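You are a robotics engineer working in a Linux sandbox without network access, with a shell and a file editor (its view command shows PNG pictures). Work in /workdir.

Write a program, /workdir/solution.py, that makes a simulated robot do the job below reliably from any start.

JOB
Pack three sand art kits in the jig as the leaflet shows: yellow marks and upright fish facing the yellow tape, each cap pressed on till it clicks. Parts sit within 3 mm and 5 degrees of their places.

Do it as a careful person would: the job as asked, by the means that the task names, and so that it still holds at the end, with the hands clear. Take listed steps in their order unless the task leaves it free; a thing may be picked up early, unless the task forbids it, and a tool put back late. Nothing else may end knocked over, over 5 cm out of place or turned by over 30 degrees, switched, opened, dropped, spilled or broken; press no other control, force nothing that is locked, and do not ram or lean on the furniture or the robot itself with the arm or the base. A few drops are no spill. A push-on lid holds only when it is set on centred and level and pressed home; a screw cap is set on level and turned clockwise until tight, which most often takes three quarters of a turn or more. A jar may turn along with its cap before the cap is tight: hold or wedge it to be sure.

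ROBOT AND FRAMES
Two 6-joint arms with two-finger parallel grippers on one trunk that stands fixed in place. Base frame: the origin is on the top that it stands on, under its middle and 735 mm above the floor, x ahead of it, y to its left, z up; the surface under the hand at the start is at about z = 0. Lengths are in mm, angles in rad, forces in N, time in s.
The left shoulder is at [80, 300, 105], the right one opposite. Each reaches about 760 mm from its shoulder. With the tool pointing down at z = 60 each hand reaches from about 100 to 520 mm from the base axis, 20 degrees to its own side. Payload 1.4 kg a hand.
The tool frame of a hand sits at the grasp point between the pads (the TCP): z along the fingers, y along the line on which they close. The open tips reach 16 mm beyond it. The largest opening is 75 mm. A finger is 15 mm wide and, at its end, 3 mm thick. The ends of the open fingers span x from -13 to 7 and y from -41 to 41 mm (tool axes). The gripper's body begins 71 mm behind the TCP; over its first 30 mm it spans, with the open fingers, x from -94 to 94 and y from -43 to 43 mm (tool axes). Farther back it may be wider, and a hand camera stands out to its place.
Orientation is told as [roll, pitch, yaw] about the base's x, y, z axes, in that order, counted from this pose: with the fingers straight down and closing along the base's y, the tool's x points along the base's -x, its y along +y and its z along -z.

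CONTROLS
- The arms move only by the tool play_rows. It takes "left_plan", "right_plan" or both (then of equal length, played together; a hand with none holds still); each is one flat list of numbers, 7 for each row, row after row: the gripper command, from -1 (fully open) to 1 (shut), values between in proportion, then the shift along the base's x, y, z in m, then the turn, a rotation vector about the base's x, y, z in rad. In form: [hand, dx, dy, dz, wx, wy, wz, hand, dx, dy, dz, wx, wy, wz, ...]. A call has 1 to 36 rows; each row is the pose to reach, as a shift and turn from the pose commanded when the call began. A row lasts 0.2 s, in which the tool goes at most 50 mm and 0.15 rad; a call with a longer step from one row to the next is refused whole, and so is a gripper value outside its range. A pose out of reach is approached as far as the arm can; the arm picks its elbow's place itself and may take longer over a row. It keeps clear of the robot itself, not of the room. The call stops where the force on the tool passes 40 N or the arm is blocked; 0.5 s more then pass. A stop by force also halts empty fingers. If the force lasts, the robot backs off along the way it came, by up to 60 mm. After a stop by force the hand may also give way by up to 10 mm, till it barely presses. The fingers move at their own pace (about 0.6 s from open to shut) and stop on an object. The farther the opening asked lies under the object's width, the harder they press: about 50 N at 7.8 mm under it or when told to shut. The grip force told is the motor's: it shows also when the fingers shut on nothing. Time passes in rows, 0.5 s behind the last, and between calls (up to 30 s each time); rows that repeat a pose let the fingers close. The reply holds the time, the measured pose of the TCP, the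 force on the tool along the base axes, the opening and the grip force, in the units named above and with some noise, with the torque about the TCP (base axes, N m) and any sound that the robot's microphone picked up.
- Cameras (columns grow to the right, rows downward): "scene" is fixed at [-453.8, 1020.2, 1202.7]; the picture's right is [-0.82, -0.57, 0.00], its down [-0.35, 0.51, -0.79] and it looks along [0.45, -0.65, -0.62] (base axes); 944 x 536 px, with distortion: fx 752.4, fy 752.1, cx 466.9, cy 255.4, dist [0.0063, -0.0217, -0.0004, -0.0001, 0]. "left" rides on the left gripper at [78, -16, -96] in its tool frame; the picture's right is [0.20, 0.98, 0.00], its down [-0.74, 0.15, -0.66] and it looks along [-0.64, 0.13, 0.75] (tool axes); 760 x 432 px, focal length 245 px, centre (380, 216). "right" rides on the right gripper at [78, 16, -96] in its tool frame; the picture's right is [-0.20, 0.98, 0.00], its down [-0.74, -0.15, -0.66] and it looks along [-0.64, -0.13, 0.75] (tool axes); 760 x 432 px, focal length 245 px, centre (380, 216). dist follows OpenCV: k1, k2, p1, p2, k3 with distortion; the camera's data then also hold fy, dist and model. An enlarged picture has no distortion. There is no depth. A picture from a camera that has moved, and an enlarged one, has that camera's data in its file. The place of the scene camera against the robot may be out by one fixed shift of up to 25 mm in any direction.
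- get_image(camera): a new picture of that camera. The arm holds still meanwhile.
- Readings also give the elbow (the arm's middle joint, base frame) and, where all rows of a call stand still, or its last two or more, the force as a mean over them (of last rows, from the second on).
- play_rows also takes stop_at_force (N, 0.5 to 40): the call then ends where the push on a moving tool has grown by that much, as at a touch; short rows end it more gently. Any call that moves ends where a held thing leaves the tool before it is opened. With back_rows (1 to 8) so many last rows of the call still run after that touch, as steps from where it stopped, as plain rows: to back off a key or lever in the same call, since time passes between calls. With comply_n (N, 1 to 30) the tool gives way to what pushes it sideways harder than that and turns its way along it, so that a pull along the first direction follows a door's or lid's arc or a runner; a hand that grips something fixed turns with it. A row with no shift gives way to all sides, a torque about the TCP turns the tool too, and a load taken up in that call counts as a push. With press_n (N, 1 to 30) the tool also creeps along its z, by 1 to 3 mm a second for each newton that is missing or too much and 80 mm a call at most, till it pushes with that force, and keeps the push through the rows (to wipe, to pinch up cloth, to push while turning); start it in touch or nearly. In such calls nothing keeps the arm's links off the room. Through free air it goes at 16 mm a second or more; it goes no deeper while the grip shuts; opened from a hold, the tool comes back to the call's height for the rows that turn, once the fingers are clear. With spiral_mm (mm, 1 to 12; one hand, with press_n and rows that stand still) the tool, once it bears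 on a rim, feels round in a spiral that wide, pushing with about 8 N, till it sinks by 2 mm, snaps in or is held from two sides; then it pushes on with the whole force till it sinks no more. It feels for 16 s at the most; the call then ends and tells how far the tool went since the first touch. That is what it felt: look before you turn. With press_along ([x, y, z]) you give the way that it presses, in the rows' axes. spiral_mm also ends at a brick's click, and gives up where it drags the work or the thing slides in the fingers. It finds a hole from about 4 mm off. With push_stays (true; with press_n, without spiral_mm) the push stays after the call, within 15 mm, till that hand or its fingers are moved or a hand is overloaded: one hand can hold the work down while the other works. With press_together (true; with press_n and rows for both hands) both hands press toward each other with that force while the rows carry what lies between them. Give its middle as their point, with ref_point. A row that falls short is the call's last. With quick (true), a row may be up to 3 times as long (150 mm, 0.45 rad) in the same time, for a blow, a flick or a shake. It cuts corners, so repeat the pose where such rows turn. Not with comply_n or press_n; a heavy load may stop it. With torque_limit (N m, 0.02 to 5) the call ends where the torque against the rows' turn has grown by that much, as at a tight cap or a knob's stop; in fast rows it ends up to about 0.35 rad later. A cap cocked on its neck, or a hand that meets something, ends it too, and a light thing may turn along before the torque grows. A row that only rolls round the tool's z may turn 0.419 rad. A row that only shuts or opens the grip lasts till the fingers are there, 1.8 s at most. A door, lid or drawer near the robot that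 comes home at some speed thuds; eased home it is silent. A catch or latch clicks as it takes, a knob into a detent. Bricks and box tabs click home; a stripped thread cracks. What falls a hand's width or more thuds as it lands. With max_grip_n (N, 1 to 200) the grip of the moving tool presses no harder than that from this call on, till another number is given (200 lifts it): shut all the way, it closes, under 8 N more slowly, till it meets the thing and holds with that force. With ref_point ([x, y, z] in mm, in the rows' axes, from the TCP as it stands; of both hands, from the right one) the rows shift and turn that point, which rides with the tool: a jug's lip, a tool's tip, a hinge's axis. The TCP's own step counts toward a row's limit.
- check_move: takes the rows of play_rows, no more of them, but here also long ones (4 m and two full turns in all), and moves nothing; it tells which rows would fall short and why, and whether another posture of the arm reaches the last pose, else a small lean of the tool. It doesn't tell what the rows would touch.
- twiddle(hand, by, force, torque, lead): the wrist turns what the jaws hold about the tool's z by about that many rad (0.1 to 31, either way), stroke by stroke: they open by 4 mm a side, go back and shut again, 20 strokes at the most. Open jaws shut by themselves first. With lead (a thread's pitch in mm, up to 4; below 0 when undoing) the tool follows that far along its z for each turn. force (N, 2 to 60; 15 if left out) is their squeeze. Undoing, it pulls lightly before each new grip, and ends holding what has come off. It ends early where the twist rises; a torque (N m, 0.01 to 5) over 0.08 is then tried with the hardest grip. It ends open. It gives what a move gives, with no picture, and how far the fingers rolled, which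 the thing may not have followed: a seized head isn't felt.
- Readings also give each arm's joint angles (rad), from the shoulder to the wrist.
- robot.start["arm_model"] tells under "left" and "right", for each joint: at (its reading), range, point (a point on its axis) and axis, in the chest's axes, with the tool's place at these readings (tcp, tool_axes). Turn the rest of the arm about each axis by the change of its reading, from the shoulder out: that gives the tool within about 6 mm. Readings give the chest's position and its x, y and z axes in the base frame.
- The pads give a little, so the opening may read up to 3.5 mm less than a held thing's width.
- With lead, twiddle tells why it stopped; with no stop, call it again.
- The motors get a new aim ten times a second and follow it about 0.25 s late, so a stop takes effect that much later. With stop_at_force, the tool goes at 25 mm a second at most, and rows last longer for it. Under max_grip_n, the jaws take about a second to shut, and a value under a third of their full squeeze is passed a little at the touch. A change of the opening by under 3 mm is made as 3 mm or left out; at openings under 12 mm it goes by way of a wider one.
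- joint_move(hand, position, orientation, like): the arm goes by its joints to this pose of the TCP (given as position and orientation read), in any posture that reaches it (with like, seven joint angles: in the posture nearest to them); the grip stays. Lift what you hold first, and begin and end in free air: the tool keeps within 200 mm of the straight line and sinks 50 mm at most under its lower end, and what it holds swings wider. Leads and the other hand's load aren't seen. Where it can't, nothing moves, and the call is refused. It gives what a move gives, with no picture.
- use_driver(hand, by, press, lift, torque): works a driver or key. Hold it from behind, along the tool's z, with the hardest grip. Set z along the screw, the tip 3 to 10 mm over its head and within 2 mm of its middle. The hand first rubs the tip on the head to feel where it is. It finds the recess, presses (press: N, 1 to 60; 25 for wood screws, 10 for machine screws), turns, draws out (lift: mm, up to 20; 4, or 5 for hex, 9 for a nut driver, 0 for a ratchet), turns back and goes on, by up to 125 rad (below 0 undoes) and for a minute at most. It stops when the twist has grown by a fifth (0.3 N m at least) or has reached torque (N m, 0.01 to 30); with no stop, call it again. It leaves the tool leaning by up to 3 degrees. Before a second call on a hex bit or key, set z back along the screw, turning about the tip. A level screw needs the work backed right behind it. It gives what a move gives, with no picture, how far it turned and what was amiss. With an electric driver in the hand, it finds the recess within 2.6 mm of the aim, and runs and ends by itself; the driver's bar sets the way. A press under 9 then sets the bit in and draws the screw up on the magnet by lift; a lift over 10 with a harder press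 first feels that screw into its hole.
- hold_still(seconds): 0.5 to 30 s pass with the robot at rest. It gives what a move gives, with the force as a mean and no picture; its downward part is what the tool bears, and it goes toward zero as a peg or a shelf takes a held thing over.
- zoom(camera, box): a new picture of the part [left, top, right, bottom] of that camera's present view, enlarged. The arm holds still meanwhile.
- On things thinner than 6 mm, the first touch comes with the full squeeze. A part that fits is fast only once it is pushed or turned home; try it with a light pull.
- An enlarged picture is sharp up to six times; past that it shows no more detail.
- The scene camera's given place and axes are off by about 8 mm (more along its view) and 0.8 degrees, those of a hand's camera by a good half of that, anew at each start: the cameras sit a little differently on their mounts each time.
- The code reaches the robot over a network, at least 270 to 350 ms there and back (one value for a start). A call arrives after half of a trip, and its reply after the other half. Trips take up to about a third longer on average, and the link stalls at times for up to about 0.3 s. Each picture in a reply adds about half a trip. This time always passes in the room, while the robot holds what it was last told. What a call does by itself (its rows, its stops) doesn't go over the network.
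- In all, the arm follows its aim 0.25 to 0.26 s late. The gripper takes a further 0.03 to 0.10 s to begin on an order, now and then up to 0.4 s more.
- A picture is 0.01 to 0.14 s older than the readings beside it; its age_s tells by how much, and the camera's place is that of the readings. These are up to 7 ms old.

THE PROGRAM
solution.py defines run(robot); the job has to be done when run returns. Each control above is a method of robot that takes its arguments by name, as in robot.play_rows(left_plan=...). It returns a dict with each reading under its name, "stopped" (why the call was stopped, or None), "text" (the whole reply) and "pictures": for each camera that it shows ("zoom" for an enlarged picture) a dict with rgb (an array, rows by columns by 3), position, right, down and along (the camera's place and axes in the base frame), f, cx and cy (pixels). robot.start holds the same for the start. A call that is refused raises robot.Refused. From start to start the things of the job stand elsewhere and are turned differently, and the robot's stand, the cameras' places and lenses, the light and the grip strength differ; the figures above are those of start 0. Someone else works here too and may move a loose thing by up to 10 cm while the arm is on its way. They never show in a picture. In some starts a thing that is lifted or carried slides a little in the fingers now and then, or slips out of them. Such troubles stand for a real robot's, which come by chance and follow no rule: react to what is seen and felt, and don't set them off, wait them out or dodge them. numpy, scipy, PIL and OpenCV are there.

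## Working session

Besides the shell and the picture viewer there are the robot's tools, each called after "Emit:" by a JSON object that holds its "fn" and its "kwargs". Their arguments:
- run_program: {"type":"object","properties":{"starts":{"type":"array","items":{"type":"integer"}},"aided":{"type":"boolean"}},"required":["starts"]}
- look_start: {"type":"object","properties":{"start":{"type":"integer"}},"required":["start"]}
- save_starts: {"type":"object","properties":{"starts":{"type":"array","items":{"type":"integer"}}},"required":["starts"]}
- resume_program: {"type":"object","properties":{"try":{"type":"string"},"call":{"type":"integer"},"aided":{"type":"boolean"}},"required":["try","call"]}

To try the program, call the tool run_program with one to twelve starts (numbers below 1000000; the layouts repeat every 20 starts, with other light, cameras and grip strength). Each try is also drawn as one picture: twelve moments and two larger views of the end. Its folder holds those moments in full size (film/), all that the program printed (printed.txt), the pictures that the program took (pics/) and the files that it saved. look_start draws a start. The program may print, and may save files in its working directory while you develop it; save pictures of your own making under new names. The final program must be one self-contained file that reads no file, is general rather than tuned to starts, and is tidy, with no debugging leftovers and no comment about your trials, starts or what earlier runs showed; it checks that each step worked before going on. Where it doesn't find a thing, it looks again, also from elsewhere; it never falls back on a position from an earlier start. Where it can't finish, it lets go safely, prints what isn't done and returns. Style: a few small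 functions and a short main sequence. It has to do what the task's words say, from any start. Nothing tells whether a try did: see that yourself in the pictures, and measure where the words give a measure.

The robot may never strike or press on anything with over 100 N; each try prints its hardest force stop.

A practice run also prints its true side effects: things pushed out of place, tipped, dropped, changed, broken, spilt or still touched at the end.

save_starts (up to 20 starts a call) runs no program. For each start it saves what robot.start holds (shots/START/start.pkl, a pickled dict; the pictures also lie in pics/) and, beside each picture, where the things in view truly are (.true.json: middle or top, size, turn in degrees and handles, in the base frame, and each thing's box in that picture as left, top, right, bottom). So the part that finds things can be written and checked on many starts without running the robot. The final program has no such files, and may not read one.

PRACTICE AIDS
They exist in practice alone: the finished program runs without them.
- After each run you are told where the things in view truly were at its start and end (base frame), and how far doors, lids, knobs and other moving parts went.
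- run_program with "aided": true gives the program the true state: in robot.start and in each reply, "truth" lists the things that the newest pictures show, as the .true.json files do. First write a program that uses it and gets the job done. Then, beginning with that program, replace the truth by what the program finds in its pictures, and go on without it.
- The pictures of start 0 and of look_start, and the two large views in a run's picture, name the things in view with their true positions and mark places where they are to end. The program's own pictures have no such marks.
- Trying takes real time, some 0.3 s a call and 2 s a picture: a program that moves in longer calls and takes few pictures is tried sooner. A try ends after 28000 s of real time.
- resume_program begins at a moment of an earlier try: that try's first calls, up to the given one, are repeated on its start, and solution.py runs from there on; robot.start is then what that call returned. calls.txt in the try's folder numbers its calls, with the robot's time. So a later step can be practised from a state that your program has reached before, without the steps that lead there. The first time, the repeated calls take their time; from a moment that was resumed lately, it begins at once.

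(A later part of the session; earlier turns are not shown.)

```bash
cd /workdir && cat src/c_vision.py src/d_kinematics.py src/e_belief.py
```

```text
# ---------------------------------------------------------------- seeing

Fit = namedtuple('Fit', 'merit count share pose weight pull')


class View:
    """A picture and the pose of its camera."""

    def __init__(self, picture, camera=None):
        self.camera, self.pose = camera, np.eye(4)
        axes = np.stack([picture['right'], picture['down'], picture['along']], 1)
        self.pose[:3, :3], self.pose[:3, 3] = Rotation.from_matrix(axes).as_matrix(), picture['position']
        self.f, self.centre = picture['f'], np.array([picture['cx'], picture['cy']]) - 0.5
        self.rgb = picture['rgb'].astype(np.float32)
        self.size = np.array(self.rgb.shape[1::-1])
        self.blurs = {}

    def pixels(self, points):
        """Where points, given in the camera's frame, lie in the picture."""
        return points[..., :2] / np.maximum(points[..., 2:], 1.0) * self.f + self.centre

    def rays(self, pixels):
        return np.c_[(pixels - self.centre) / self.f, np.ones(len(pixels))]

    def shows(self, points):
        pixels = self.pixels(points)
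        return (points[..., 2] > 15) & np.all((pixels > 3) & (pixels < self.size - 4), -1)

    def sample(self, pixels, blur, log=False):
        if (blur, log) not in self.blurs:
            soft = cv2.GaussianBlur(self.rgb, (0, 0), blur)
            self.blurs[blur, log] = tone(soft) if log else soft
        return cv2.remap(self.blurs[blur, log], pixels.astype(np.float32), None, cv2.INTER_LINEAR,
                         borderMode=cv2.BORDER_REPLICATE)


def tone(rgb):
    """Brightness and two hues, whose differences depend on neither exposure nor colour cast.
    Brightness counts for little, as shadows change it."""
    return np.log(rgb + np.float32(12)) @ OPPONENT


class Backdrop:
    """What a camera should see round some rays, of things that stand on the table."""

    def __init__(self, things, camera, rays, margin):
        quads = np.concatenate([apply(inv(camera) @ pose, shape.quads) for shape, pose in things])
        paint = np.concatenate([shape.paint for shape, _ in things])
        normal = np.cross(quads[:, 2] - quads[:, 0], quads[:, 3] - quads[:, 1])
        normal /= np.linalg.norm(normal, axis=1, keepdims=True)
        offset = dot(normal, quads[:, 0])
        seen = (offset < 0) & (quads[..., 2].max(1) > 0)
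        seen &= (quads[..., :2] > quads[..., 2:] * (rays[:, :2].min(0) - margin)).any(1).all(1)
        seen &= (quads[..., :2] < quads[..., 2:] * (rays[:, :2].max(0) + margin)).any(1).all(1)
        self.sides = np.cross(np.roll(quads, -1, 1), quads)[seen].transpose(1, 2, 0).astype(np.float32)
        self.normal, self.offset = normal[seen].astype(np.float32), offset[seen].astype(np.float32)
        self.opening = paint[seen] == 'opening'
        light = np.where(paint[seen] == 'black', 1, 0.79 + 0.21 * np.maximum(normal[seen] @ camera[2, :3], 0))
        colours = np.array([COLOURS.get(name, (np.nan,) * 3) for name in paint[seen]]).reshape(-1, 3)
        self.tones = tone(np.vstack([colours * light[:, None], COLOURS['table']]))

    def cast(self, rays):
        """The depth and the tone that each ray meets; the tone is NaN where it can't be foretold."""
        rays = rays.astype(np.float32)
        within = np.all([rays @ side >= 0 for side in self.sides], 0)
        depth = np.where(within, self.offset / np.minimum(rays @ self.normal.T, -1e-9), np.inf)
        for column in np.flatnonzero(self.opening):
            rows = np.flatnonzero(within[:, column])
            level = depth[rows, column, None]
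            depth[rows] = np.where((depth[rows] > level - 0.01) & (depth[rows] < level + 0.01), np.inf, depth[rows])
        depth = np.c_[depth, np.full(len(rays), 1e9)]
        return depth.min(1), self.tones[depth.argmin(1)]


def in_sight(view, shape, pose, others):
    """The share of a thing that is in the picture and not behind other things."""
    points = apply(inv(view.pose) @ pose, shape.marks[::len(shape.marks) // 200 + 1])
    rays = view.rays(view.pixels(points))
    return (view.shows(points) & (Backdrop(others, view.pose, rays, 0).cast(rays)[0] > points[:, 2] - 8)).mean()


def outline(view, shape, pose, others, reach, count):
    """Points on a thing's visible edges: their places in its frame, the normals in the picture and
    the change of tone between `reach` pixels to either side."""
    local = inv(view.pose) @ pose
    points = apply(local, shape.marks)
    pixels = view.pixels(points)
    step = view.pixels(points + shape.steps @ local[:3, :3].T) - pixels
    length = (np.linalg.norm(step, axis=1) + 1e-9) * view.shows(points)
    pitch = max(3.0, length.sum() / (8 * count))
    chosen = np.flatnonzero(np.diff(np.floor(np.cumsum(length) / pitch), prepend=0))
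    if not len(chosen):
        return np.zeros((0, 3)), np.zeros((0, 2)), np.zeros((0, 3))
    rays = view.rays(pixels[chosen])
    backdrop = Backdrop([(shape, pose)] + others, view.pose, rays, (reach + 3) / view.f)
    chosen = chosen[backdrop.cast(rays)[0] > points[chosen, 2] - 0.3]
    normal = step[chosen, ::-1] * (-1, 1) / length[chosen, None]
    ahead, behind, *wide = [backdrop.cast(view.rays(pixels[chosen] + normal * r))[1]
                            for r in (reach, -reach, reach + 3, -reach - 3)]
    change = ahead - behind
    useful = np.flatnonzero((np.linalg.norm(change, axis=1) > 0.025) & np.isfinite(sum(wide)[:, 0]))
    useful = useful[np.unique(np.linspace(0, len(useful) - 1, min(count, len(useful))).astype(int))]
    return shape.marks[chosen[useful]], normal[useful], change[useful].astype(np.float32)


def agreement(view, poses, edges, reach):
    """For each pose, from -1 to 1, how well the picture shows the outline there."""
    marks, normal, change = edges
    if len(marks) < 8:
        return np.zeros(len(poses))
    local = (inv(view.pose) @ poses).astype(np.float32)
    x, y, z = [local[:, row] @ np.c_[marks, np.ones(len(marks))].T.astype(np.float32) for row in range(3)]
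    scale = np.float32(view.f) / np.maximum(z, 1)
    ahead, behind = [view.sample(cv2.merge([x * scale + dx, y * scale + dy]), reach / 2, True)
                     for dx, dy in np.float32([view.centre + normal * r for r in (reach, -reach)]).transpose(0, 2, 1)]
    seen = cv2.split(ahead - behind)
    size = dot(change, change)
    match = 2 * sum(a * b for a, b in zip(seen, change.T)) / (sum(a * a for a in seen) + size + 0.001)
    weight = np.minimum(size, 0.03)
    return match @ weight / weight.sum()


def search(view, shape, guess, others, doubt):
    """Narrows a cloud of poses round a guess down to the one that fits the picture best."""
    marks = outline(view, shape, guess, others, 2, 60)[0]
    if len(marks) < 8:
        return guess
    cloud = RNG.normal(size=(3000, doubt.shape[1]))
    moved = view.pixels(apply(inv(view.pose) @ guess @ twist(cloud[:200] @ doubt.T), marks))
    width = np.median(np.linalg.norm(moved - np.median(moved, 0), axis=2))
    extent = np.ptp(np.median(moved, 0), axis=0).max()
    reach, best = 2.0 ** np.clip(np.round(np.log2(min(width / 3, extent / 16) + 1e-6)), 1, 4), guess
    while reach >= 2:
        edges = outline(view, shape, best, others, reach, 130)
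        for _ in range(3):
            poses = guess @ twist(cloud @ doubt.T)
            score = agreement(view, poses, edges, reach) - 0.003 * dot(cloud, cloud)
            order = np.argsort(-score)[:40]
            best, elite = poses[order[0]], cloud[order]
            pick = RNG.integers(40, size=(3, 700))
            cloud = np.vstack([elite, elite[pick[0]] + RNG.uniform(0, 0.7, (700, 1)) * (elite[pick[1]] - elite[pick[2]])
                               + RNG.normal(size=(700, cloud.shape[1])) * 0.25 * reach / max(width, reach)])
        reach /= 2
    return best


def edge_offsets(view, pose, edges):
    """For each outline point: how it moves across the edge with the pose, and the places and
    strengths of the like edges that the picture shows near it."""
    marks, normal, change = edges
    local = inv(view.pose) @ pose
    pixels = view.pixels(apply(local, marks))
    moved = view.pixels(apply(local @ twist(np.diag([1e-2] * 3 + [1e-4] * 3)), marks)) - pixels
    slope = np.einsum('knc,nc->nk', moved, normal) / ([1e-2] * 3 + [1e-4] * 3)
    across = np.arange(-7, 7.1, 0.5)
    line = pixels[:, None] + across[:, None] * normal[:, None]
    profile = sum(view.sample(line + k * normal[:, None, ::-1] * (-1, 1), 0.8) for k in (-2, 0, 2)) / 3
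    rise = np.gradient(profile, 0.5, axis=1) / (profile.mean(1, keepdims=True) + 12) @ OPPONENT
    size = np.linalg.norm(change, axis=1, keepdims=True)
    rise = np.einsum('nsc,nc->ns', rise, change / size)
    before, here, after = rise[:, :-2], rise[:, 1:-1], rise[:, 2:]
    peak = (here > before) & (here >= after) & (here > 0.002)
    place = across[1:-1] + 0.25 * (after - before) / np.maximum(2 * here - before - after, 1e-6)
    return slope, np.where(peak, place, 99), np.where(peak, here ** 2 / (here ** 2 + 0.012 ** 2 + (0.1 * size) ** 2), 0)


def refine(view, shape, guess, pose, others, doubt):
    """Fits a thing's edges to a fraction of a pixel, weighed against the guess and its doubt.  Also gives
    what the picture alone tells of the step from the guess: an information matrix and vector."""
    prior = inv(doubt @ doubt.T + np.diag([1e-6] * 3 + [1e-10] * 3))
    weight, pull = np.zeros((6, 6)), np.zeros(6)
    for widths in ((2.5, 2, 1.5, 1.2), (1.5, 1.2, 1, 0.8, 0.8)):
        edges = outline(view, shape, pose, others, 1, 400)
        if not len(edges[0]):
            break
        slope, place, strength = edge_offsets(view, pose, edges)
        away, step = untwist(inv(guess) @ pose), np.zeros(6)
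        for width in np.repeat(widths, 2):
            share = strength * np.exp(-0.5 * ((place - (slope @ step)[:, None]) / width) ** 2)
            total = share.sum(1) + 1e-9
            aim, trust = (share * place).sum(1) / total, total / (total + 0.15) / 2.5 ** 2
            weight, pull = slope.T * trust @ slope, slope.T @ (trust * (aim + slope @ away))
            step = np.linalg.solve(weight + prior, pull) - away
        pose = pose @ twist(step)
    return pose, weight, pull


def fit(view, shape, riders, guess, others, doubt, tries):
    """A thing's pose in a picture, with the things that ride on it as a help."""
    whole, fits = shape.carrying(riders), []
    while len(fits) < tries and not any(found.merit > 0.7 for found in fits):
        start = search(view, whole, guess, others, doubt)
        carried = [(rider, start @ local) for rider, local in riders]
        pose, weight, pull = refine(view, shape, guess, start, others + carried, doubt)
        edges = outline(view, whole, pose, others, 2, 300)
        merit = agreement(view, pose[None], edges, 2)[0] * min(len(edges[0]) / 90, 1)
        fits.append(Fit(merit, len(edges[0]), in_sight(view, whole, pose, others), pose, weight, pull))
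    return max(fits, key=lambda found: found.merit)


def hunt(view, shape, rests, area):
    """The likeliest poses of a thing that lies somewhere in an area (x0, x1, y0, y1), turned any way."""
    size, found = np.ptp(shape.bounds, axis=1).max(), []
    xs, ys = [np.arange(low + (high - low) % size / 2, high + 1, size) for low, high in np.reshape(area, (2, 2))]
    cloud = twist(RNG.uniform(-0.5, 0.5, (2500, 6)) * (size, size, 0, 0, 0, np.radians(30)))
    for x, y, yaw, rest in itertools.product(xs, ys, range(0, 360, 30), rests):
        middle = apply(inv(view.pose), np.array([[x, y, 0]]))
        if view.shows(middle)[0]:
            reach = max(2, round(size / 30 * view.f / middle[0, 2]))
            local = turn('z', yaw) @ rest
            poses = shift(x, y) @ cloud @ local
            scores = agreement(view, poses, outline(view, shape, shift(x, y) @ local, [], reach, 50), reach)
            found.append((scores.max(), poses[scores.argmax()]))
    return [pose for _, pose in sorted(found, key=lambda pair: -pair[0])[:10]]


# ---------------------------------------------------------------- kinematics

UPPER_ARM, FOREARM, ELBOW_BEND = 264.0, 252.25, 1.811
LOWER = np.array([-2.58, -1.536, 0.35, -1.536, -1.536, -2.059])
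UPPER = np.array([2.58, 2.059, 3.054, 1.536, 1.536, 2.059])


def forward(base, joints):
    """The tool's pose for joint angles, and each joint's place and axis."""
    swing, shoulder, elbow, wrist, side, roll = np.moveaxis(joints, -1, 0)[..., None]
    out = np.concatenate([np.cos(swing), np.sin(swing), 0 * swing], -1)
    across = np.cross(UP, out)
    rise, pitch = ELBOW_BEND - shoulder - elbow, np.pi - shoulder - elbow - wrist
    link, zero = out * np.sin(pitch) - UP * np.cos(pitch), -out * np.cos(pitch) - UP * np.sin(pitch)
    z = link * np.cos(side) + across * np.sin(side)
    x = zero * np.cos(roll) + np.cross(z, zero) * np.sin(roll)
    places = np.cumsum([base + 0 * out, 20 * out, UPPER_ARM * (out * np.sin(shoulder) + UP * np.cos(shoulder)),
                        FOREARM * (out * np.cos(rise) + UP * np.sin(rise)), 74 * link, 40 * z], 0)
    pose = np.zeros(out.shape[:-1] + (4, 4))
    pose[..., :3, :], pose[..., 3, 3] = np.stack([x, np.cross(z, x), z, places[4] + 44 * x + 166.4 * z], -1), 1
    axes = [UP + 0 * out, across, across, across, np.cross(link, across), z]
    return pose, np.moveaxis(places, 0, -2), np.stack(axes, -2)


def inverse(base, pose):
    """The joint angles for a pose of the tool, and how far (rad) the arm then is from being stretched."""
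    x, z = pose[..., :3, 0], pose[..., :3, 2]
    centre = pose[..., :3, 3] - 44 * x - 166.4 * z - base
    swing = np.arctan2(centre[..., 1], centre[..., 0])
    out = np.stack([np.cos(swing), np.sin(swing), 0 * swing], -1)
    pitch, side = np.arctan2(dot(z, out), -z[..., 2]), np.arcsin(np.clip(dot(z, np.cross(UP, out)), -1, 1))
    far, high = dot(centre, out) - 20 - 74 * np.sin(pitch), centre[..., 2] + 74 * np.cos(pitch)
    span = np.hypot(far, high)
    bend = np.arccos(np.clip((span ** 2 - UPPER_ARM ** 2 - FOREARM ** 2) / (2 * UPPER_ARM * FOREARM), -1, 1))
    shoulder = np.arctan2(far, high) - np.arctan2(FOREARM * np.sin(bend), UPPER_ARM + FOREARM * np.cos(bend))
    elbow = bend + ELBOW_BEND - np.pi / 2
    zero = -out * np.cos(pitch)[..., None] - UP * np.sin(pitch)[..., None]
    roll = np.arctan2(dot(x, np.cross(z, zero)), dot(x, zero))
    joints = np.stack([swing, shoulder, elbow, np.pi - pitch - shoulder - elbow, side, roll], -1)
    return joints, (UPPER_ARM + FOREARM - span) / 200


# ---------------------------------------------------------------- what is where

class Belief:
    """One Kalman filter over the poses of all frames: things, arms and cameras."""

    def __init__(self):
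        self.frames, self.cov = [], np.zeros((0, 0))

    def slope(self, thing, viewer):
        """How a frame, as seen from another, moves along its own axes with each unknown."""
        slope = np.zeros((6, len(self.cov)))
        for frame, sign in ((thing, 1), (viewer, -1)):
            while frame:
                slope[:, frame.index] += sign * frame.screws()
                frame = frame.parent
        return spread(inv(thing.world())) @ slope

    def doubt(self, thing, viewer):
        slope = self.slope(thing, viewer)
        return np.linalg.cholesky(slope @ self.cov @ slope.T + np.diag([1e-4] * 3 + [1e-8] * 3))

    def learn(self, thing, viewer, found):
        """Takes in a fit; however sharp the picture, it is trusted to 0.25 mm and 0.2 degrees at best."""
        slope, floor = self.slope(thing, viewer), spread(HERE, 0.25, 0.2) ** 2
        shared = self.cov @ slope.T
        gain = shared @ inv(np.eye(6) + found.weight @ (slope @ shared + floor))
        self.cov = self.cov - gain @ found.weight @ shared.T
        self.cov = (self.cov + self.cov.T) / 2
        step = gain @ found.pull
        for frame in self.frames:
            frame.nudge(step[frame.index])


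class Frame:
    """A pose on a parent frame, with six unknowns in the belief."""

    def __init__(self, belief, parent, local, doubt):
        self.belief, self.index = belief, slice(len(belief.cov), len(belief.cov) + 6)
        belief.frames.append(self)
        belief.cov = np.pad(belief.cov, (0, 6))
        self.put(parent, local, doubt)

    def put(self, parent, local, doubt):
        self.parent, self.local = parent, local
        self.belief.cov[self.index] = self.belief.cov[:, self.index] = 0
        self.loosen(doubt)

    def loosen(self, doubt):
        self.belief.cov[self.index, self.index] += doubt @ doubt.T

    def fade(self, keep, doubt):
        """Lets an error that doesn't last give way to a new one."""
        self.local = twist(untwist(self.local) * keep)
        self.belief.cov[self.index] *= keep
        self.belief.cov[:, self.index] *= keep
        self.loosen(doubt * np.sqrt(1 - keep ** 2))

    def rides(self, frame):
        return self.parent is frame or bool(self.parent and self.parent.rides(frame))

    def world(self):
        return self.parent.world() @ self.local if self.parent else self.local

    def screws(self):
        return spread(self.world())

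    def nudge(self, step):
        self.local = self.local @ twist(step)


class Joints(Frame):
    """An arm's six joints; the unknowns are the errors of their readings."""

    def __init__(self, belief, base):
        self.read, self.error = np.zeros(6), np.zeros(6)
        super().__init__(belief, base, None, np.diag(np.radians([1.5, 1.5, 1.5, 2.5, 2.5, 3])))

    def origin(self):
        return self.parent.local[:3, 3]

    def world(self):
        return forward(self.origin(), self.read + self.error)[0]

    def screws(self):
        _, places, axes = forward(self.origin(), self.read + self.error)
        return np.r_[np.cross(places, axes).T, axes.T]

    def nudge(self, step):
        self.error = self.error + step


class Thing(Frame):
    """A frame with a shape.  A part must rise by `depth` to come free, and has a `seat` once it is packed."""

    def __init__(self, belief, shape, parent, local, doubt, depth=0):
        self.shape, self.depth, self.seat, self.last = shape, depth, None, None
        super().__init__(belief, parent, local, doubt)

    def lose(self):
        """Forgets all but where the thing was last."""
        self.last = self.last if self.lost() else self.world()
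        self.put(None, NOWHERE, np.zeros((6, 6)))

    def lost(self):
        return self.world()[2, 3] < NOWHERE[2, 3] / 2


class Camera(Frame):
    def __init__(self, belief, robot, name, parent, mount, doubt):
        self.robot, self.name, self.lens = robot, name, View(robot.start['pictures'][name])
        super().__init__(belief, parent, inv(mount) @ self.lens.pose, doubt)

    def picture(self, points=None):
        """A new view; with points, it is enlarged round them."""
        if points is None:
            return View(self.robot.get_image(camera=self.name)['pictures'][self.name], self)
        pixels, size = self.lens.pixels(apply(inv(self.world()), points)), self.lens.size
        half = size / 2 * np.clip(((np.ptp(pixels, axis=0) + 25) / size).max(), 0.25, 0.8)
        middle = np.clip((pixels.min(0) + pixels.max(0)) / 2, half, size - half)
        box = np.r_[middle - half, middle + half].round().astype(int).tolist()
        return View(self.robot.zoom(camera=self.name, box=box)['pictures']['zoom'], self)
```

```bash
cd /workdir && cat src/f_room.py src/g_plan.py
```

```text
# ---------------------------------------------------------------- keeping clear

FINGER_BALLS = np.array([(x, radius, z, radius) for z, radius, row in (
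    (13, 3, (-3.5, 3)), (7, 3.2, (-9.5, -3, 3.5)), (0, 4, (-14, -5, 3)), (-9, 5, (-20, -9, 2)), (-20, 6.5, (-27, -13, 1)),
    (-33, 8.5, (-33, -16, -1)), (-48, 11, (-44, -23, -2)), (-68, 13, (-84, -58, -30, 3))) for x in row], float)
BODY_BALLS = np.array([(x, y, -81, 16) for x in (-82, -56, -28, 0) for y in (-28, 0, 28)]
                      + [(-44, 0, z, 34) for z in (-115, -145, -175)], float)
CAMERA_BALLS = np.array([(83, 15, -102, 19), (58, 11, -112, 11), (36, 7, -118, 11), (12, 3, -124, 11)], float)
HAND_BOXES = np.reshape([(-12, 7, -1, 1, 6, 16), (-22, 7, -4, 4, -6, 6), (-35, 8, -11, 11, -24, -6),
                         (-52, 8, -20, 20, -48, -24), (-96, 16, -26, 26, -98, -48), (-78, -10, -8, 8, -250, -98),
                         (-10, 100, -12, 12, -135, -85)], (-1, 3, 2))
LINK_RADII = np.array([45, 42, 42, 42, 42, 42, 60, 38])
BULK = len(LINK_RADII) + len(CAMERA_BALLS) + len(BODY_BALLS)


def hand_boxes(gap):
    return HAND_BOXES + np.outer((0, 1, 0), (-1, 1)) * (gap / 2 + 3)


def hand_balls(side, gap):
    """The gripper and its camera as balls (x, y, z, radius) in the tool frame; the fingers come last."""
    finger = FINGER_BALLS + (0, gap / 2, 0, 0)
    return np.vstack([CAMERA_BALLS * (1, -side, 1, 1), BODY_BALLS, finger, finger * (1, -1, 1, 1)])


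def part_balls(shape, local):
    """A held part as balls in the tool frame."""
    radius = shape.bounds[1, 1]
    grid = itertools.product(*[np.linspace(low + radius, high - radius, int((high - low) / 18) + 1)
                               for low, high in shape.bounds])
    return np.array([(*point, radius) for point in apply(local, np.array(list(grid)))])


def arm_balls(base, joints, balls):
    """For each posture, the middles and radii of balls that cover the cranked forearm, the wrist
    and what the tool carries.  The first BULK of them leave out the fingers."""
    tool, places, axes = forward(base, joints)
    elbow, wrist, last = np.moveaxis(places[..., 2:5, :], -2, 0)
    crank = elbow + 0.23 * np.cross(wrist - elbow, axes[..., 1, :])
    motor = wrist + 40 * axes[..., 4, :] + 0.3 * (last - wrist)
    links = np.stack([elbow, *np.linspace(crank, wrist, 5), motor, last], -2)
    return np.concatenate([links, apply(tool, balls[:, :3])], -2), np.r_[LINK_RADII, balls[:, 3]]


class Obstacles:
    """Some boxes, each set with its pose, and some balls."""

    def __init__(self, things, balls=np.zeros((0, 4))):
        things = things + [(balls[:, :3, None] + (0, 0), HERE)]
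        boxes = np.concatenate([boxes for boxes, _ in things])
        poses = np.concatenate([np.tile(pose, (len(boxes), 1, 1)) for boxes, pose in things])
        self.radii = np.r_[np.zeros(len(boxes) - len(balls)), balls[:, 3]].astype(np.float32)
        self.half = (np.ptp(boxes, axis=2) / 2).astype(np.float32)
        self.into = inv(poses @ shift(*boxes.mean(2).T)).astype(np.float32)

    def distance(self, points):
        """How far each point is from the nearest of them; below zero, it's inside."""
        flat = points.reshape(-1, 3).T.astype(np.float32)
        nearest = np.full(flat.shape[1], np.inf, np.float32)
        for into, half, radius in zip(self.into, self.half, self.radii):
            out = abs(into[:3, :3] @ flat + into[:3, 3:]) - half[:, None]
            nearest = np.minimum(nearest, np.sqrt((np.maximum(out, 0) ** 2).sum(0)) + np.minimum(out.max(0), 0) - radius)
        return nearest.reshape(points.shape[:-1])

    def clearance(self, arm, joints, balls):
        """For each posture, the least room round the arm and the balls that its tool carries."""
        places = forward(arm.joints.origin(), joints)[1]
        points, radii = arm_balls(arm.joints.origin(), joints, balls)
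        room = np.minimum(self.distance(points), points[..., 2]) - radii
        upper = (places[:, 2:3] - places[:, 1:2]) / UPPER_ARM
        offset = points[:, len(LINK_RADII):] - places[:, 1:2]
        own = np.linalg.norm(offset - upper * np.clip(dot(offset, upper), 0, UPPER_ARM)[..., None], axis=2)
        ahead = dot(places[:, 4] - places[:, 0], places[:, 1] - places[:, 0]) / 20
        return np.min([room.min(1), (own - balls[:, 3] - 42).min(1), ahead - 30], 0)


def find_way(start, goal, free):
    """Postures that lead from start to goal and are all free, found by growing a tree from each end."""
    def line(a, b):
        return np.linspace(a, b, int(abs(b - a).max() / 0.03) + 2)

    def grow(tree, aim):
        path = min(tree, key=lambda path: np.linalg.norm((path[-1] - aim) * (2, 2, 2, 1, 1, 1)))
        steps = line(path[-1], aim)
        good = free(steps)
        tree.append(np.vstack([path, steps if good.all() else steps[:good.argmin() * 3 // 4]]))
        return tree[-1]

    trees, aim = [[start[None]], [goal[None]]], goal
    for attempt in range(600):
        ours = grow(trees[attempt % 2], aim)
        theirs = grow(trees[1 - attempt % 2], ours[-1])
        if np.allclose(ours[-1], theirs[-1]):
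            way = np.vstack([ours, theirs[::-1]])[::1 - 2 * (attempt % 2)]
            for _ in range(60 if attempt else 0):
                a, b = np.sort(RNG.integers(-5, len(way) + 5, 2)).clip(0, len(way) - 1)
                if a < b and free(line(way[a], way[b])).all():
                    way = np.vstack([way[:a], line(way[a], way[b]), way[b + 1:]])
            return way
        aim = np.clip(start + (goal - start) * RNG.random() + RNG.normal(size=6) * 0.7, LOWER + 0.1, UPPER - 0.1)
    raise Setback('no free way')


# ---------------------------------------------------------------- choosing grasps

Seat = namedtuple('Seat', 'parent local depth')    # a part rests here, and is free once risen by depth
HOVER = 17


class Kind:
    """A kind of part and the grasps that suit it: poses of the tool in the part's frame."""

    def __init__(self, name, shape, force, play, tilt, grasps, turns=(0,)):
        self.name, self.shape, self.force, self.tilt = name, shape, force, tilt
        self.turns = np.array([turn('z', angle) for angle in turns])
        pose, width, cost, sees_foot = map(np.array, zip(*grasps))
        part = Obstacles([(shape.boxes, HERE)])
        body = np.vstack([CAMERA_BALLS * (1, 0, 1, 1), BODY_BALLS])
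        fits = (part.distance(apply(pose, body[:, :3])) - body[:, 3]).min(1) > 3
        self.pose, self.width, self.cost, self.sees_foot = pose[fits], width[fits], cost[fits], sees_foot[fits]
        self.gap, finger = self.width + play, FINGER_BALLS[:, :3] * (1, 0, 1)
        self.lowest = (apply(self.pose, finger)[..., 2] - FINGER_BALLS[:, 3]).min(1)
        backs = np.arange(20, 140, 5)
        gaps = part.distance(apply(self.pose[:, None] @ shift(z=-backs), finger)) - FINGER_BALLS[:, 3]
        self.standoff = backs[(gaps.min(2) > 8).argmax(1)]

    def nearest(self, pose):
        """The grasp that is most like this pose of the tool."""
        steps = untwist(inv(self.turns[:, None] @ self.pose).reshape(-1, 4, 4) @ pose) * (1, 1, 1, 70, 70, 70)
        return dot(steps, steps).argmin() % len(self.pose)

    def sink(self, depth):
        """For each grasp, how deep it brings the part into a seat before the fingers must let go."""
        return np.minimum(depth, self.lowest - 17 if depth > 50 else np.full(len(self.pose), np.inf))

    def shares(self):
        """For each two grasps, from 0 to 1, how freely two hands can hold the part with them at once."""
        balls = np.array([hand_balls(0, gap) for gap in self.gap])
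        points = np.concatenate([apply(self.pose @ shift(z=-back), balls[..., :3]) for back in (0, 30)], 1)
        radii, bulky, room = np.tile(balls[..., 3], 2), np.tile(np.arange(balls.shape[1]) < BULK - len(LINK_RADII), 2), []
        for pose, gap in zip(self.pose, self.gap):
            hand, body = Obstacles([(hand_boxes(gap), pose)]), Obstacles([(hand_boxes(gap)[4:], pose)])
            room.append(np.minimum((hand.distance(points) - radii).min(1), (body.distance(points) - radii)[:, bulky].min(1) - 30))
        return np.clip(np.minimum(room, np.transpose(room)) / 10, 0, 1)


def upright_grasps(sides, width, half, xs, heights, best_height, cost=0):
    """Grasps from above on an upright part; for placing it, its foot must be in the camera's view."""
    for side, x, z, lean in itertools.product(sides, xs, heights, (-45, -30, -22, -15, -7, 0, 7, 15, 22, 30, 37, 45, 60)):
        pose = shift(x, 0, z) @ turn('y', -lean) @ DOWN
        foot = apply(inv(pose), np.array([[-half, 0, 0]]))[0]
        yield (turn('z', side) @ pose, width, cost + abs(lean - 5) / 200 + abs(x) / 250 + abs(z - best_height) / 250,
               3 < np.degrees(np.arctan2(78 - foot[0], foot[2] + 96)) < 30.5)


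def other_grasps(axes, width, points, angles, cost=0.1):
    """Grasps that close along the y of these axes, with the fingertips at these points of the part."""
    for side, point, angle in itertools.product((0, 180), points, angles):
        yield shift(*point) @ axes @ turn('y', angle) @ turn('z', side) @ DOWN @ shift(z=-16), width, cost, False


FACES, EDGES, HEIGHTS, BELOW = (0, 180), (90, 270), (52, 60, 68, 76, 88, 100), (135, 180, 225)
CASES = Kind('case', CASE, 40, 24, 5, [*upright_grasps(FACES, 23, 47, (-32, -16, 0, 16, 32), (88,), 88),
                                *other_grasps(HERE, 19, [(0, 0, 30)], BELOW),
                                *other_grasps(HERE, 19, [(17, 0, 40)], (90,)),
                                *other_grasps(HERE, 19, [(-17, 0, 40)], (-90,))])
BOARDS = Kind('board', BOARD, 50, 28, 10, [*upright_grasps(FACES, 2, 42, (-30, 0, 30), HEIGHTS, 72),
                                   *other_grasps(HERE, 2, [(0, 0, 26)], BELOW)])
STRIPS = Kind('strip', STRIP, 30, 28, 10, [*upright_grasps(FACES, 6, 12, (0,), HEIGHTS, 72),
                                   *upright_grasps(EDGES, 25, 3, (0,), HEIGHTS, 72, 0.15),
                                   *other_grasps(HERE, 6, [(0, 0, 24)], (160, 180, 200))])
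STICKS = Kind('stick', STICK, 40, 28, 10, [*upright_grasps((0,), 6, 3, (0,), HEIGHTS[:5], 72),
                                   *other_grasps(HERE, 6, [(0, 0, 24)], (180,))], range(0, 360, 15))
CAPS = Kind('cap', CAP, 45, 14, 4, [*upright_grasps(FACES, 24, 49, (-32, -16, 0, 16, 32), (28,), 28),
                             *other_grasps(turn('x', 90), 32.5, [(x, 7, 16.25) for x in (-37, 37)], range(-30, 31, 15)),
                             *other_grasps(turn('x', 90) @ turn('z', 90), 36, [(0, 6, 42)], (-30, -15, 0), 0.2),
                             *other_grasps(HERE, 24, [(24, 0, 16)], (90, 135)),
                             *other_grasps(HERE, 24, [(-24, 0, 16)], (-90, -135))], (0, 180))


def entry(arm, pose, depth, sink, tilt):
    """The pose of a part that is sunk so far in its seat.  At the mouth it leans toward the arm's
    shoulder, which lets the arm reach higher; deeper in, it stands nearly upright."""
    mouth = pose[..., :3, 3] + UP * depth
    axis = np.cross(mouth - arm.joints.origin(), UP)
    angle = np.radians(tilt) * np.interp(sink, np.array([3, 12, 22, 45]) * min(depth / 25, 1), (1, 0.65, 0.3, 0.1))
    step = np.zeros(np.broadcast_shapes(axis.shape[:-1], np.shape(sink)) + (6,))
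    step[..., :3], step[..., 3:] = mouth, axis / np.linalg.norm(axis, axis=-1, keepdims=True) * angle[..., None]
    return twist(step) @ shift(z=-np.asarray(sink)) @ shift(*np.moveaxis(-pose[..., :3, 3], -1, 0)) @ pose


def ease(arm, kind, pose, depth, obstacles, tilt=0):
    """For each grasp, from 0 to 1, how easily the arm takes or leaves a part at this pose with it;
    and how the part is best taken to be turned for that."""
    pose, sink = pose @ kind.turns[:, None], kind.sink(depth)
    low, middle, high = [entry(arm, pose, depth, d, tilt) @ kind.pose for d in (sink, np.minimum(sink, 22), -HOVER)]
    back = shift(z=10) @ low if depth > 50 else low @ shift(z=-kind.standoff)
    joints, margin = arm.solve(np.stack([low, back, high, middle]))
    score = np.minimum(margin.min(0) / 0.12, 1.0) * (sink >= min(depth, 18))
    for gap in np.unique(kind.gap):
        able = (score > 0) & (kind.gap == gap)
        if able.any():
            room = obstacles.clearance(arm, joints[:3, able].reshape(-1, 6), hand_balls(arm.side, gap))
            score[able] = np.minimum(score[able], room.reshape(3, -1).min(0) / 5)
    return np.maximum(score.max(0), 0), score.argmax(0)


def best_route(kind, taking, leaving):
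    """The chain of (arm, grasp) that best leads from taking a part to leaving it, and its worth.
    Both tables tell how easy that is for each arm and grasp; each further link is a hand-over."""
    def price(table):
        return np.where(table > 0.05, 1 - table, np.inf)

    ahead, links = [price(leaving * kind.sees_foot) + kind.cost], []
    for _ in range(3):
        totals = price(taking) + np.array(ahead)
        if totals.min() < 0.5 * len(ahead):
            break
        options = price(kind.shares) + ahead[-1][::-1, None] + 0.5
        links.append(options.argmin(2))
        ahead.append(options.min(2) + kind.cost / 2)
    totals = price(taking) + np.array(ahead)
    count, arm, grasp = np.unravel_index(totals.argmin(), totals.shape)
    route = [(arm, grasp)]
    for link in links[:count][::-1]:
        route.append((1 - route[-1][0], link[route[-1]]))
    return totals.min(), route


def meeting(giver, taker, hold, grasp, backs, obstacles):
    """A pose in free air where one arm can hold a part out and the other can take it."""
    poses = shift(*RNG.uniform((150, -150, 200), (400, 150, 480), (5000, 3)).T)
    poses[:, :3, :3] = Rotation.random(len(poses), random_state=RNG).as_matrix()
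    for size in (1, 0.6, 0.3, 0):
        solved = [arm.solve(np.stack([poses @ pose, poses @ pose @ shift(z=-back)]))
                  for arm, pose, back in zip((giver, taker), (hold, grasp), backs)]
        score = np.minimum(solved[0][1], solved[1][1]).min(0)
        best = np.argsort(-score)[:60]
        bodies = []
        for arm, (joints, _) in zip((giver, taker), solved):
            room = obstacles.clearance(arm, joints[:, best].reshape(-1, 6), hand_balls(arm.side, 60))
            score[best] = np.minimum(score[best], room.reshape(2, -1).min(0) / 200)
            bodies.append(arm_balls(arm.joints.origin(), joints[0, best], hand_balls(arm.side, 60)))
        for (links, _), (others, radii) in (bodies, bodies[::-1]):
            room = np.linalg.norm(links[:, :len(LINK_RADII), None] - others[:, None], axis=3) - LINK_RADII[:, None] - radii
            score[best] = np.minimum(score[best], (room.min((1, 2)) - 20) / 200)
        best = best[np.argsort(-score[best])[:20]]
        steps = RNG.normal(size=(60, 20, 6)) * size * (50, 50, 50, 0.3, 0.3, 0.3)
        poses = np.vstack([poses[best], *(poses[best] @ twist(steps))])
    return poses[0], score[best[0]]
```

```bash
cd /workdir && cat src/h_arm.py src/i_cell.py
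```

```text
# ---------------------------------------------------------------- an arm

SLOP = spread(HERE, 1.3, 0.5)    # what the joints' errors leave unexplained of the tool's pose
REST = np.array([0, -0.3, 1.05, 0.45, 0, 0])
Hold = namedtuple('Hold', 'part grasp gap')


class Arm:
    def __init__(self, cell, name, side):
        self.cell, self.name, self.side = cell, name, side
        self.base = np.array([60, 300 * side, 105.0])
        self.joints = Joints(cell.belief, Frame(cell.belief, None, shift(*self.base), spread(HERE, 8, 0)))
        self.tool = Thing(cell.belief, None, self.joints, HERE, SLOP)
        self.grip, self.hold, self.lead, self.heard = -1, None, np.zeros(3), []
        self.read(cell.robot.start)
        self.camera = Camera(cell.belief, cell.robot, name, self.tool, self.told, spread(HERE, 4, 0.3))

    def read(self, reply):
        self.told = shift(*reply[self.name + '_position']) @ turn('xyz', np.degrees(reply[self.name + '_orientation'])) @ DOWN
        self.gap, self.force = reply[self.name + '_finger_gap'], np.array(reply[self.name + '_contact_force'])
        joints = inverse(self.base, self.told)[0]
        self.tool.fade(np.exp(-np.linalg.norm(joints - self.joints.read)), SLOP)
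        self.joints.read, self.tool.shape = joints, fingers(round(self.gap))

    def other(self):
        return self.cell.arms[self.side > 0]

    def posture(self):
        return self.joints.read + self.joints.error

    def solve(self, poses):
        """The postures for poses of the tool, and how far (rad) they keep from the arm's limits."""
        joints, slack = inverse(self.joints.origin(), poses @ inv(self.tool.local))
        read = joints - self.joints.error
        return joints, np.minimum(np.minimum(read - LOWER, UPPER - read).min(-1), slack)

    def balls(self):
        balls = hand_balls(self.side, self.gap)
        return np.vstack([balls, part_balls(self.hold.part.shape, self.hold.part.local)]) if self.hold else balls

    def body(self):
        """The arm as an obstacle for the other one."""
        tool, places, _ = forward(self.joints.origin(), self.posture())
        links = np.column_stack(arm_balls(self.joints.origin(), self.posture(), np.zeros((0, 4))))
        return Obstacles([(hand_boxes(self.gap), tool)], np.vstack([links, np.c_[np.linspace(*places[1:3], 6), np.full(6, 45)]]))

    def gauge(self, drops=(0,)):
        """A function that tells for postures the room left to the things, and that to the other arm, which may yet drop."""
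        def rooms(joints):
            points, radii = arm_balls(self.joints.origin(), joints, balls)
            apart = np.min([other.distance(points + drop * UP) - radii for drop in drops], (0, 2))
            return np.stack([obstacles.clearance(self, joints, balls), apart], 1)

        obstacles, other, balls = self.cell.obstacles(self), self.other().body(), self.balls()
        return rooms

    def shapes(self):
        """The hand and the two long links, which may hide things from a camera."""
        _, places, axes = forward(self.joints.origin(), self.posture())
        links = shift(*places[1:3].T)
        for link, way in zip(links, np.diff(places[1:4], axis=0) / [[UPPER_ARM], [FOREARM]]):
            link[:3, :3] = np.c_[np.cross(axes[1], way), axes[1], way]
        return [(self.tool.shape, self.tool.world())] + [(LINK, link) for link in links]

    def play(self, steps, **options):
        """Plays rows (shift in mm, turn), and keeps count of how far the command leads the tool."""
        plan = np.c_[np.full(len(steps), self.grip), steps * (1e-3, 1e-3, 1e-3, 1, 1, 1)]
        reply = self.cell.robot.play_rows(**{self.name + '_plan': plan.ravel().tolist()}, **options)
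        self.lead = self.lead + steps[-1, :3] + self.told[:3, 3] - reply[self.name + '_position']
        self.heard.append(str(reply.get('heard')))
        for arm in self.cell.arms:
            arm.read(reply)
        if self.hold and self.gap < self.hold.gap - max(0.6, self.hold.gap / 4):
            self.hold.part.lose()
            self.hold = None
            raise Setback('a part slipped out of the fingers')
        if reply['stopped']:
            raise Setback(reply['stopped'])

    def push(self, way, rows):
        self.play(np.linspace(0, np.r_[way, 0, 0, 0], rows + 1)[1:])

    def follow(self, postures, pace=40):
        """Takes the tool through some postures, by at most `pace` mm a row, and tells whether it got there."""
        poses = np.vstack([[self.told], forward(self.base, np.array(postures) - self.joints.error)[0]])
        steps = untwist(inv(poses[:-1]) @ poses[1:])
        lasts = np.maximum(np.linalg.norm(steps[:, :3], axis=1), np.linalg.norm(steps[:, 3:], axis=1) * 330) / pace
        clock = np.r_[0, np.cumsum(lasts + 1e-6)]
        place = np.interp(np.linspace(0, clock[-1], int(clock[-1]) + 2)[1:], clock, np.arange(len(poses)))
        leg = np.minimum(place.astype(int), len(steps) - 1)
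        rows, origin = poses[leg] @ twist(steps[leg] * (place - leg)[:, None]), self.told
        for chunk in np.array_split(rows, len(rows) // 24 + 1):
            self.play(np.c_[chunk[:, :3, 3] - origin[:3, 3], untwist(chunk @ inv(origin))[:, 3:]])
            origin = chunk[-1]
            if np.linalg.norm(untwist(inv(origin) @ self.told) * (1, 1, 1, 150, 150, 150)) > 28:
                return False
        return True

    def slide(self, *poses, pace=15):
        """Moves the tool straight through some poses nearby."""
        joints, margin = self.solve(np.array(poses))
        if margin.min() < -0.04 or not self.follow(joints, pace):
            raise Setback('a pose is out of reach')

    def travel(self, goal):
        """Goes to a posture, round whatever is in the way; if it is halted, it gives the other arm a wider berth."""
        def free(joints):
            far = np.linalg.norm(joints[:, None] - ends, axis=2)[..., None]
            needed = np.minimum(room + 30 * far, np.maximum(room - 2, 8) + (30, 2 * berth) * np.maximum(far - 0.3, 0))
            return (rooms(joints) > np.minimum(needed.min(1), (18, berth))).all(1)

        for berth in (50, 75, 100):
            ends, rooms = np.array([self.posture(), goal]), self.gauge()
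            room = rooms(ends) - 1
            way = find_way(*ends, free)
            if self.follow(way, rooms(way).min(1).clip(12, 40)):
                return
        raise Setback('an arm is held up')

    def reach(self, *poses):
        """Travels to the first of these poses that is easy to reach, or else to the last."""
        joints, margin = self.solve(np.array(poses))
        easy = (margin > 0.04) & (self.gauge()(joints).min(1) > 6)
        if not easy.any() and margin[-1] < -0.02:
            raise Setback('a pose is out of reach')
        self.travel(joints[easy.argmax() if easy.any() else -1])

    def park(self):
        if abs(self.posture() - REST).max() > 0.2:
            self.travel(REST)

    def aim_at(self, point, distance, sides):
        """Brings the camera to where it sees a point well, clear of the fingers and at best from one of these sides."""
        obstacles, other, rooms = self.cell.obstacles(self), self.other().body(), self.gauge((0, 80))
        joints = RNG.uniform(LOWER + 0.15, UPPER - 0.15, (40000, 6))
        joints[:, 0] = np.arctan2(*(point - self.base)[1::-1]) + joints[:, 0] / 2
        for size in (0.3, 0.2, 0.1, 0):
            cameras = forward(self.joints.origin(), joints)[0] @ self.camera.local
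            sight = point - cameras[:, :3, 3]
            far = np.linalg.norm(sight, axis=1)
            x, y, z = np.einsum('nc,nck->kn', sight / far[:, None], cameras[:, :3, :3])
            flaw = (2 * x ** 2 + 5 * (y + 0.38) ** 2 + 5 * (z - 0.92) ** 2 + 8 * np.maximum(y + 0.25, 0)
                    + 1.5 * abs(np.log(far / distance)) + 2 * (sight @ np.transpose(sides)).min(1) / far)
            best = np.argsort(flaw)[:900]
            rays = point - sight[best, None] * np.linspace(0.15, 0.9, 14)[:, None]
            view = np.minimum(obstacles.distance(rays), other.distance(rays)).min(1)
            room = rooms(joints[best])
            flaw = flaw[best] + np.clip(2 - view / 10, 0, 3) + np.maximum((35, 65) - room, 0).sum(1) / 12
            joints = joints[best[np.argsort(flaw)[:30]]]
            joints = np.vstack([joints, *(joints + RNG.normal(size=(29, 30, 6)) * size)]).clip(LOWER + 0.15, UPPER - 0.15)
        if room[flaw.argmin()].min() < 20:
            raise Setback('no place to look from')
        self.travel(joints[0])

    def set_gap(self, gap, force=200):
        self.grip = float(np.clip(1 - 2 * gap / 75, -1, 1))
        self.play(np.zeros((1, 6)), max_grip_n=force)


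# ---------------------------------------------------------------- the work place

TRUNK = np.reshape([(-150, 48, -48, 48, 0, 70), (-150, 25, -30, 30, 0, 800), (20, 100, 260, 340, 0, 130),
                    (20, 100, -340, -260, 0, 130), (-900, -130, -900, 900, 0, 900), (730, 900, -900, 900, 0, 900)], (-1, 3, 2))
LOW_AIR = np.reshape((110, 900, -900, 900, 0, 135), (1, 3, 2))


def surroundings(right, left, far):
    """Boxes for what stands round the job's things: baskets and walls beside them, the leaflet behind."""
    beside = np.reshape([(150, 900, -1999, right - 25, 0, 90), (150, 900, left + 40, 1999, 0, 80),
                         (-900, 900, -1999, right - 230, 0, 900), (-900, 900, left + 400, 1999, 0, 900)], (-1, 3, 2))
    return [(beside, HERE), (np.reshape((0, 300, right + 60, left - 120, 0, 305), (1, 3, 2)), shift(far) @ turn('y', 30))]


def level_doubt(pose, mm, degrees, rise=0.0, tilt=0.0):
    """The doubt of a thing that may have slid and turned on the table."""
    return spread(inv(pose) @ shift(*pose[:3, 3]), (mm, mm, rise), (tilt, tilt, degrees))


class Cell:
    """The robot and all that it knows of the table."""

    def __init__(self, robot):
        self.robot, self.belief, self.things, self.failures = robot, Belief(), [], []
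        self.keep_out = surroundings(-520, 560, 400) + surroundings(min(robot.start['right_position'][1] + 130, -200), 300, 400)
        self.arms = [Arm(self, 'left', 1), Arm(self, 'right', -1)]
        self.scene = Camera(self.belief, robot, 'scene', None, HERE, spread(HERE, 15, 0.8))
        self.probe = Thing(self.belief, None, None, HERE, np.zeros((6, 6)))

    def add(self, shape, parent=None, local=NOWHERE, doubt=np.zeros((6, 6)), depth=0):
        self.things.append(Thing(self.belief, shape, parent, local, doubt, depth))
        return self.things[-1]

    def all(self, *shapes):
        return [thing for thing in self.things if thing.shape in shapes]

    def obstacles(self, arm=None, but=None):
        """The things that a moving arm must keep clear of; with no arm given, only what stands on the table."""
        tools = [other.tool for other in self.arms if arm in (other, None)]
        boxes = [(thing.shape.boxes, thing.world()) for thing in self.things if thing is not but and thing.parent not in tools]
        unsure = any(thing.lost() for thing in self.things) and arm and arm.told[2, 3] > 170
        return Obstacles(boxes + [(TRUNK, HERE)] + self.keep_out + [(LOW_AIR, HERE)] * bool(unsure))

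    def riders(self, thing):
        return [(rider.shape, inv(thing.world()) @ rider.world()) for rider in self.things if rider.rides(thing)]

    def measure(self, view, thing, stand_in=None, tries=3):
        """Fits a thing to a view, near to where it, or a stand-in, is believed to be."""
        view.pose, frame = view.camera.world(), stand_in or thing
        others = [(other.shape, other.world()) for other in self.things if other is not thing and not other.rides(thing)]
        others += [shape for arm in self.arms for shape in arm.shapes()[arm.tool is thing:]]
        return fit(view, thing.shape, self.riders(thing), frame.world(), others, self.belief.doubt(frame, view.camera), tries)

    def observe(self, view, thing, least=0.3):
        """Learns a thing's pose from a view, and tells whether the view shows it."""
        found = self.measure(view, thing)
        if found.merit > least:
            self.belief.learn(thing, view.camera, found)
        return found.merit > least

    def track(self, view, thing, doubt, swings=(0,)):
        """Observes a thing that has probably stayed in place, but may have shifted within this doubt,
        and swung about its parent's y by one of these angles."""
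        best, swung = self.measure(view, thing), None
        least = max(best.merit + 0.12, 0.4)
        for swing in swings:
            if best.merit < (0.5 if swing else 0.7):
                self.probe.put(thing.parent, turn('y', swing) @ thing.local, doubt)
                found = self.measure(view, thing, self.probe)
                if found.merit > max(least + 0.1 * bool(swing), best.merit):
                    best, swung = found, self.probe.local
        if swung is not None:
            thing.local = swung
            thing.loosen(doubt)
        if best.merit > 0.25:
            self.belief.learn(thing, view.camera, best)
        return best.merit > 0.25

    def look(self, arm):
        """Takes a picture and brings the jig, rack and tray, and with them the arm, up to date."""
        view = arm.camera.picture()
        for thing in self.all(JIG, RACK, TRAY):
            thing.loosen(level_doubt(thing.world(), 0.4, 0.1))
            marks = apply(inv(arm.camera.world()) @ thing.world(), thing.shape.marks)
            known = np.linalg.norm(self.belief.doubt(thing, arm.camera)[:3]) < 70
            if known and (view.shows(marks) & (dot(marks, marks) < 600 ** 2)).mean() > 0.7:
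                self.observe(view, thing, 0.45)
        return view

    def overview(self, point, arm=None):
        """A view of a place from above, by the given hand or else by the nearer one."""
        arm = arm or self.arms[int(point[1] < 0)]
        arm.other().park()
        arm.aim_at(np.r_[point[:2], 0], 350, [UP])
        view = self.look(arm)
        self.observe(view, arm.tool, 0.4)
        return view

    def find(self, view, thing, rests, area, sure):
        """Searches a view for a thing that lies anywhere in an area, and tells whether it was found.
        Only what is found for sure is learnt from; else a glimpse will do."""
        def trial(pose, tries):
            self.probe.put(None, pose, level_doubt(pose, size / 25, 5, *uneven))
            found = self.measure(view, thing, self.probe, tries)
            apart = taken.distance(apply(found.pose, thing.shape.bounds.mean(1)[None]))[0] > 0
            return found.merit * np.sqrt(found.share) * apart, pose, found

        view.pose, size = view.camera.world(), np.ptp(thing.shape.bounds, axis=1).max()
        taken = Obstacles([(TRUNK, HERE)] + [(other.shape.boxes, other.world()) for other in self.things
                                             if other is not thing and not other.rides(thing)])
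        uneven = (4, 3) if thing.depth else (0, 0)
        guesses = hunt(view, thing.shape.carrying(self.riders(thing)), rests, area) + [thing.world()] * (not thing.lost())
        trials = [trial(pose, 1) for pose in guesses]
        trials += [trial(pose, 3) for _, pose, _ in sorted(trials, key=lambda trial: -trial[0])[:3]]
        merit, pose, found = max(trials, key=lambda trial: trial[0], default=(0, None, None))
        if merit < (0.42 if sure else 0.27):
            return False
        thing.put(None, pose, level_doubt(pose, 60, 20, *uneven))
        if sure:
            self.belief.learn(thing, view.camera, found)
        return True
```

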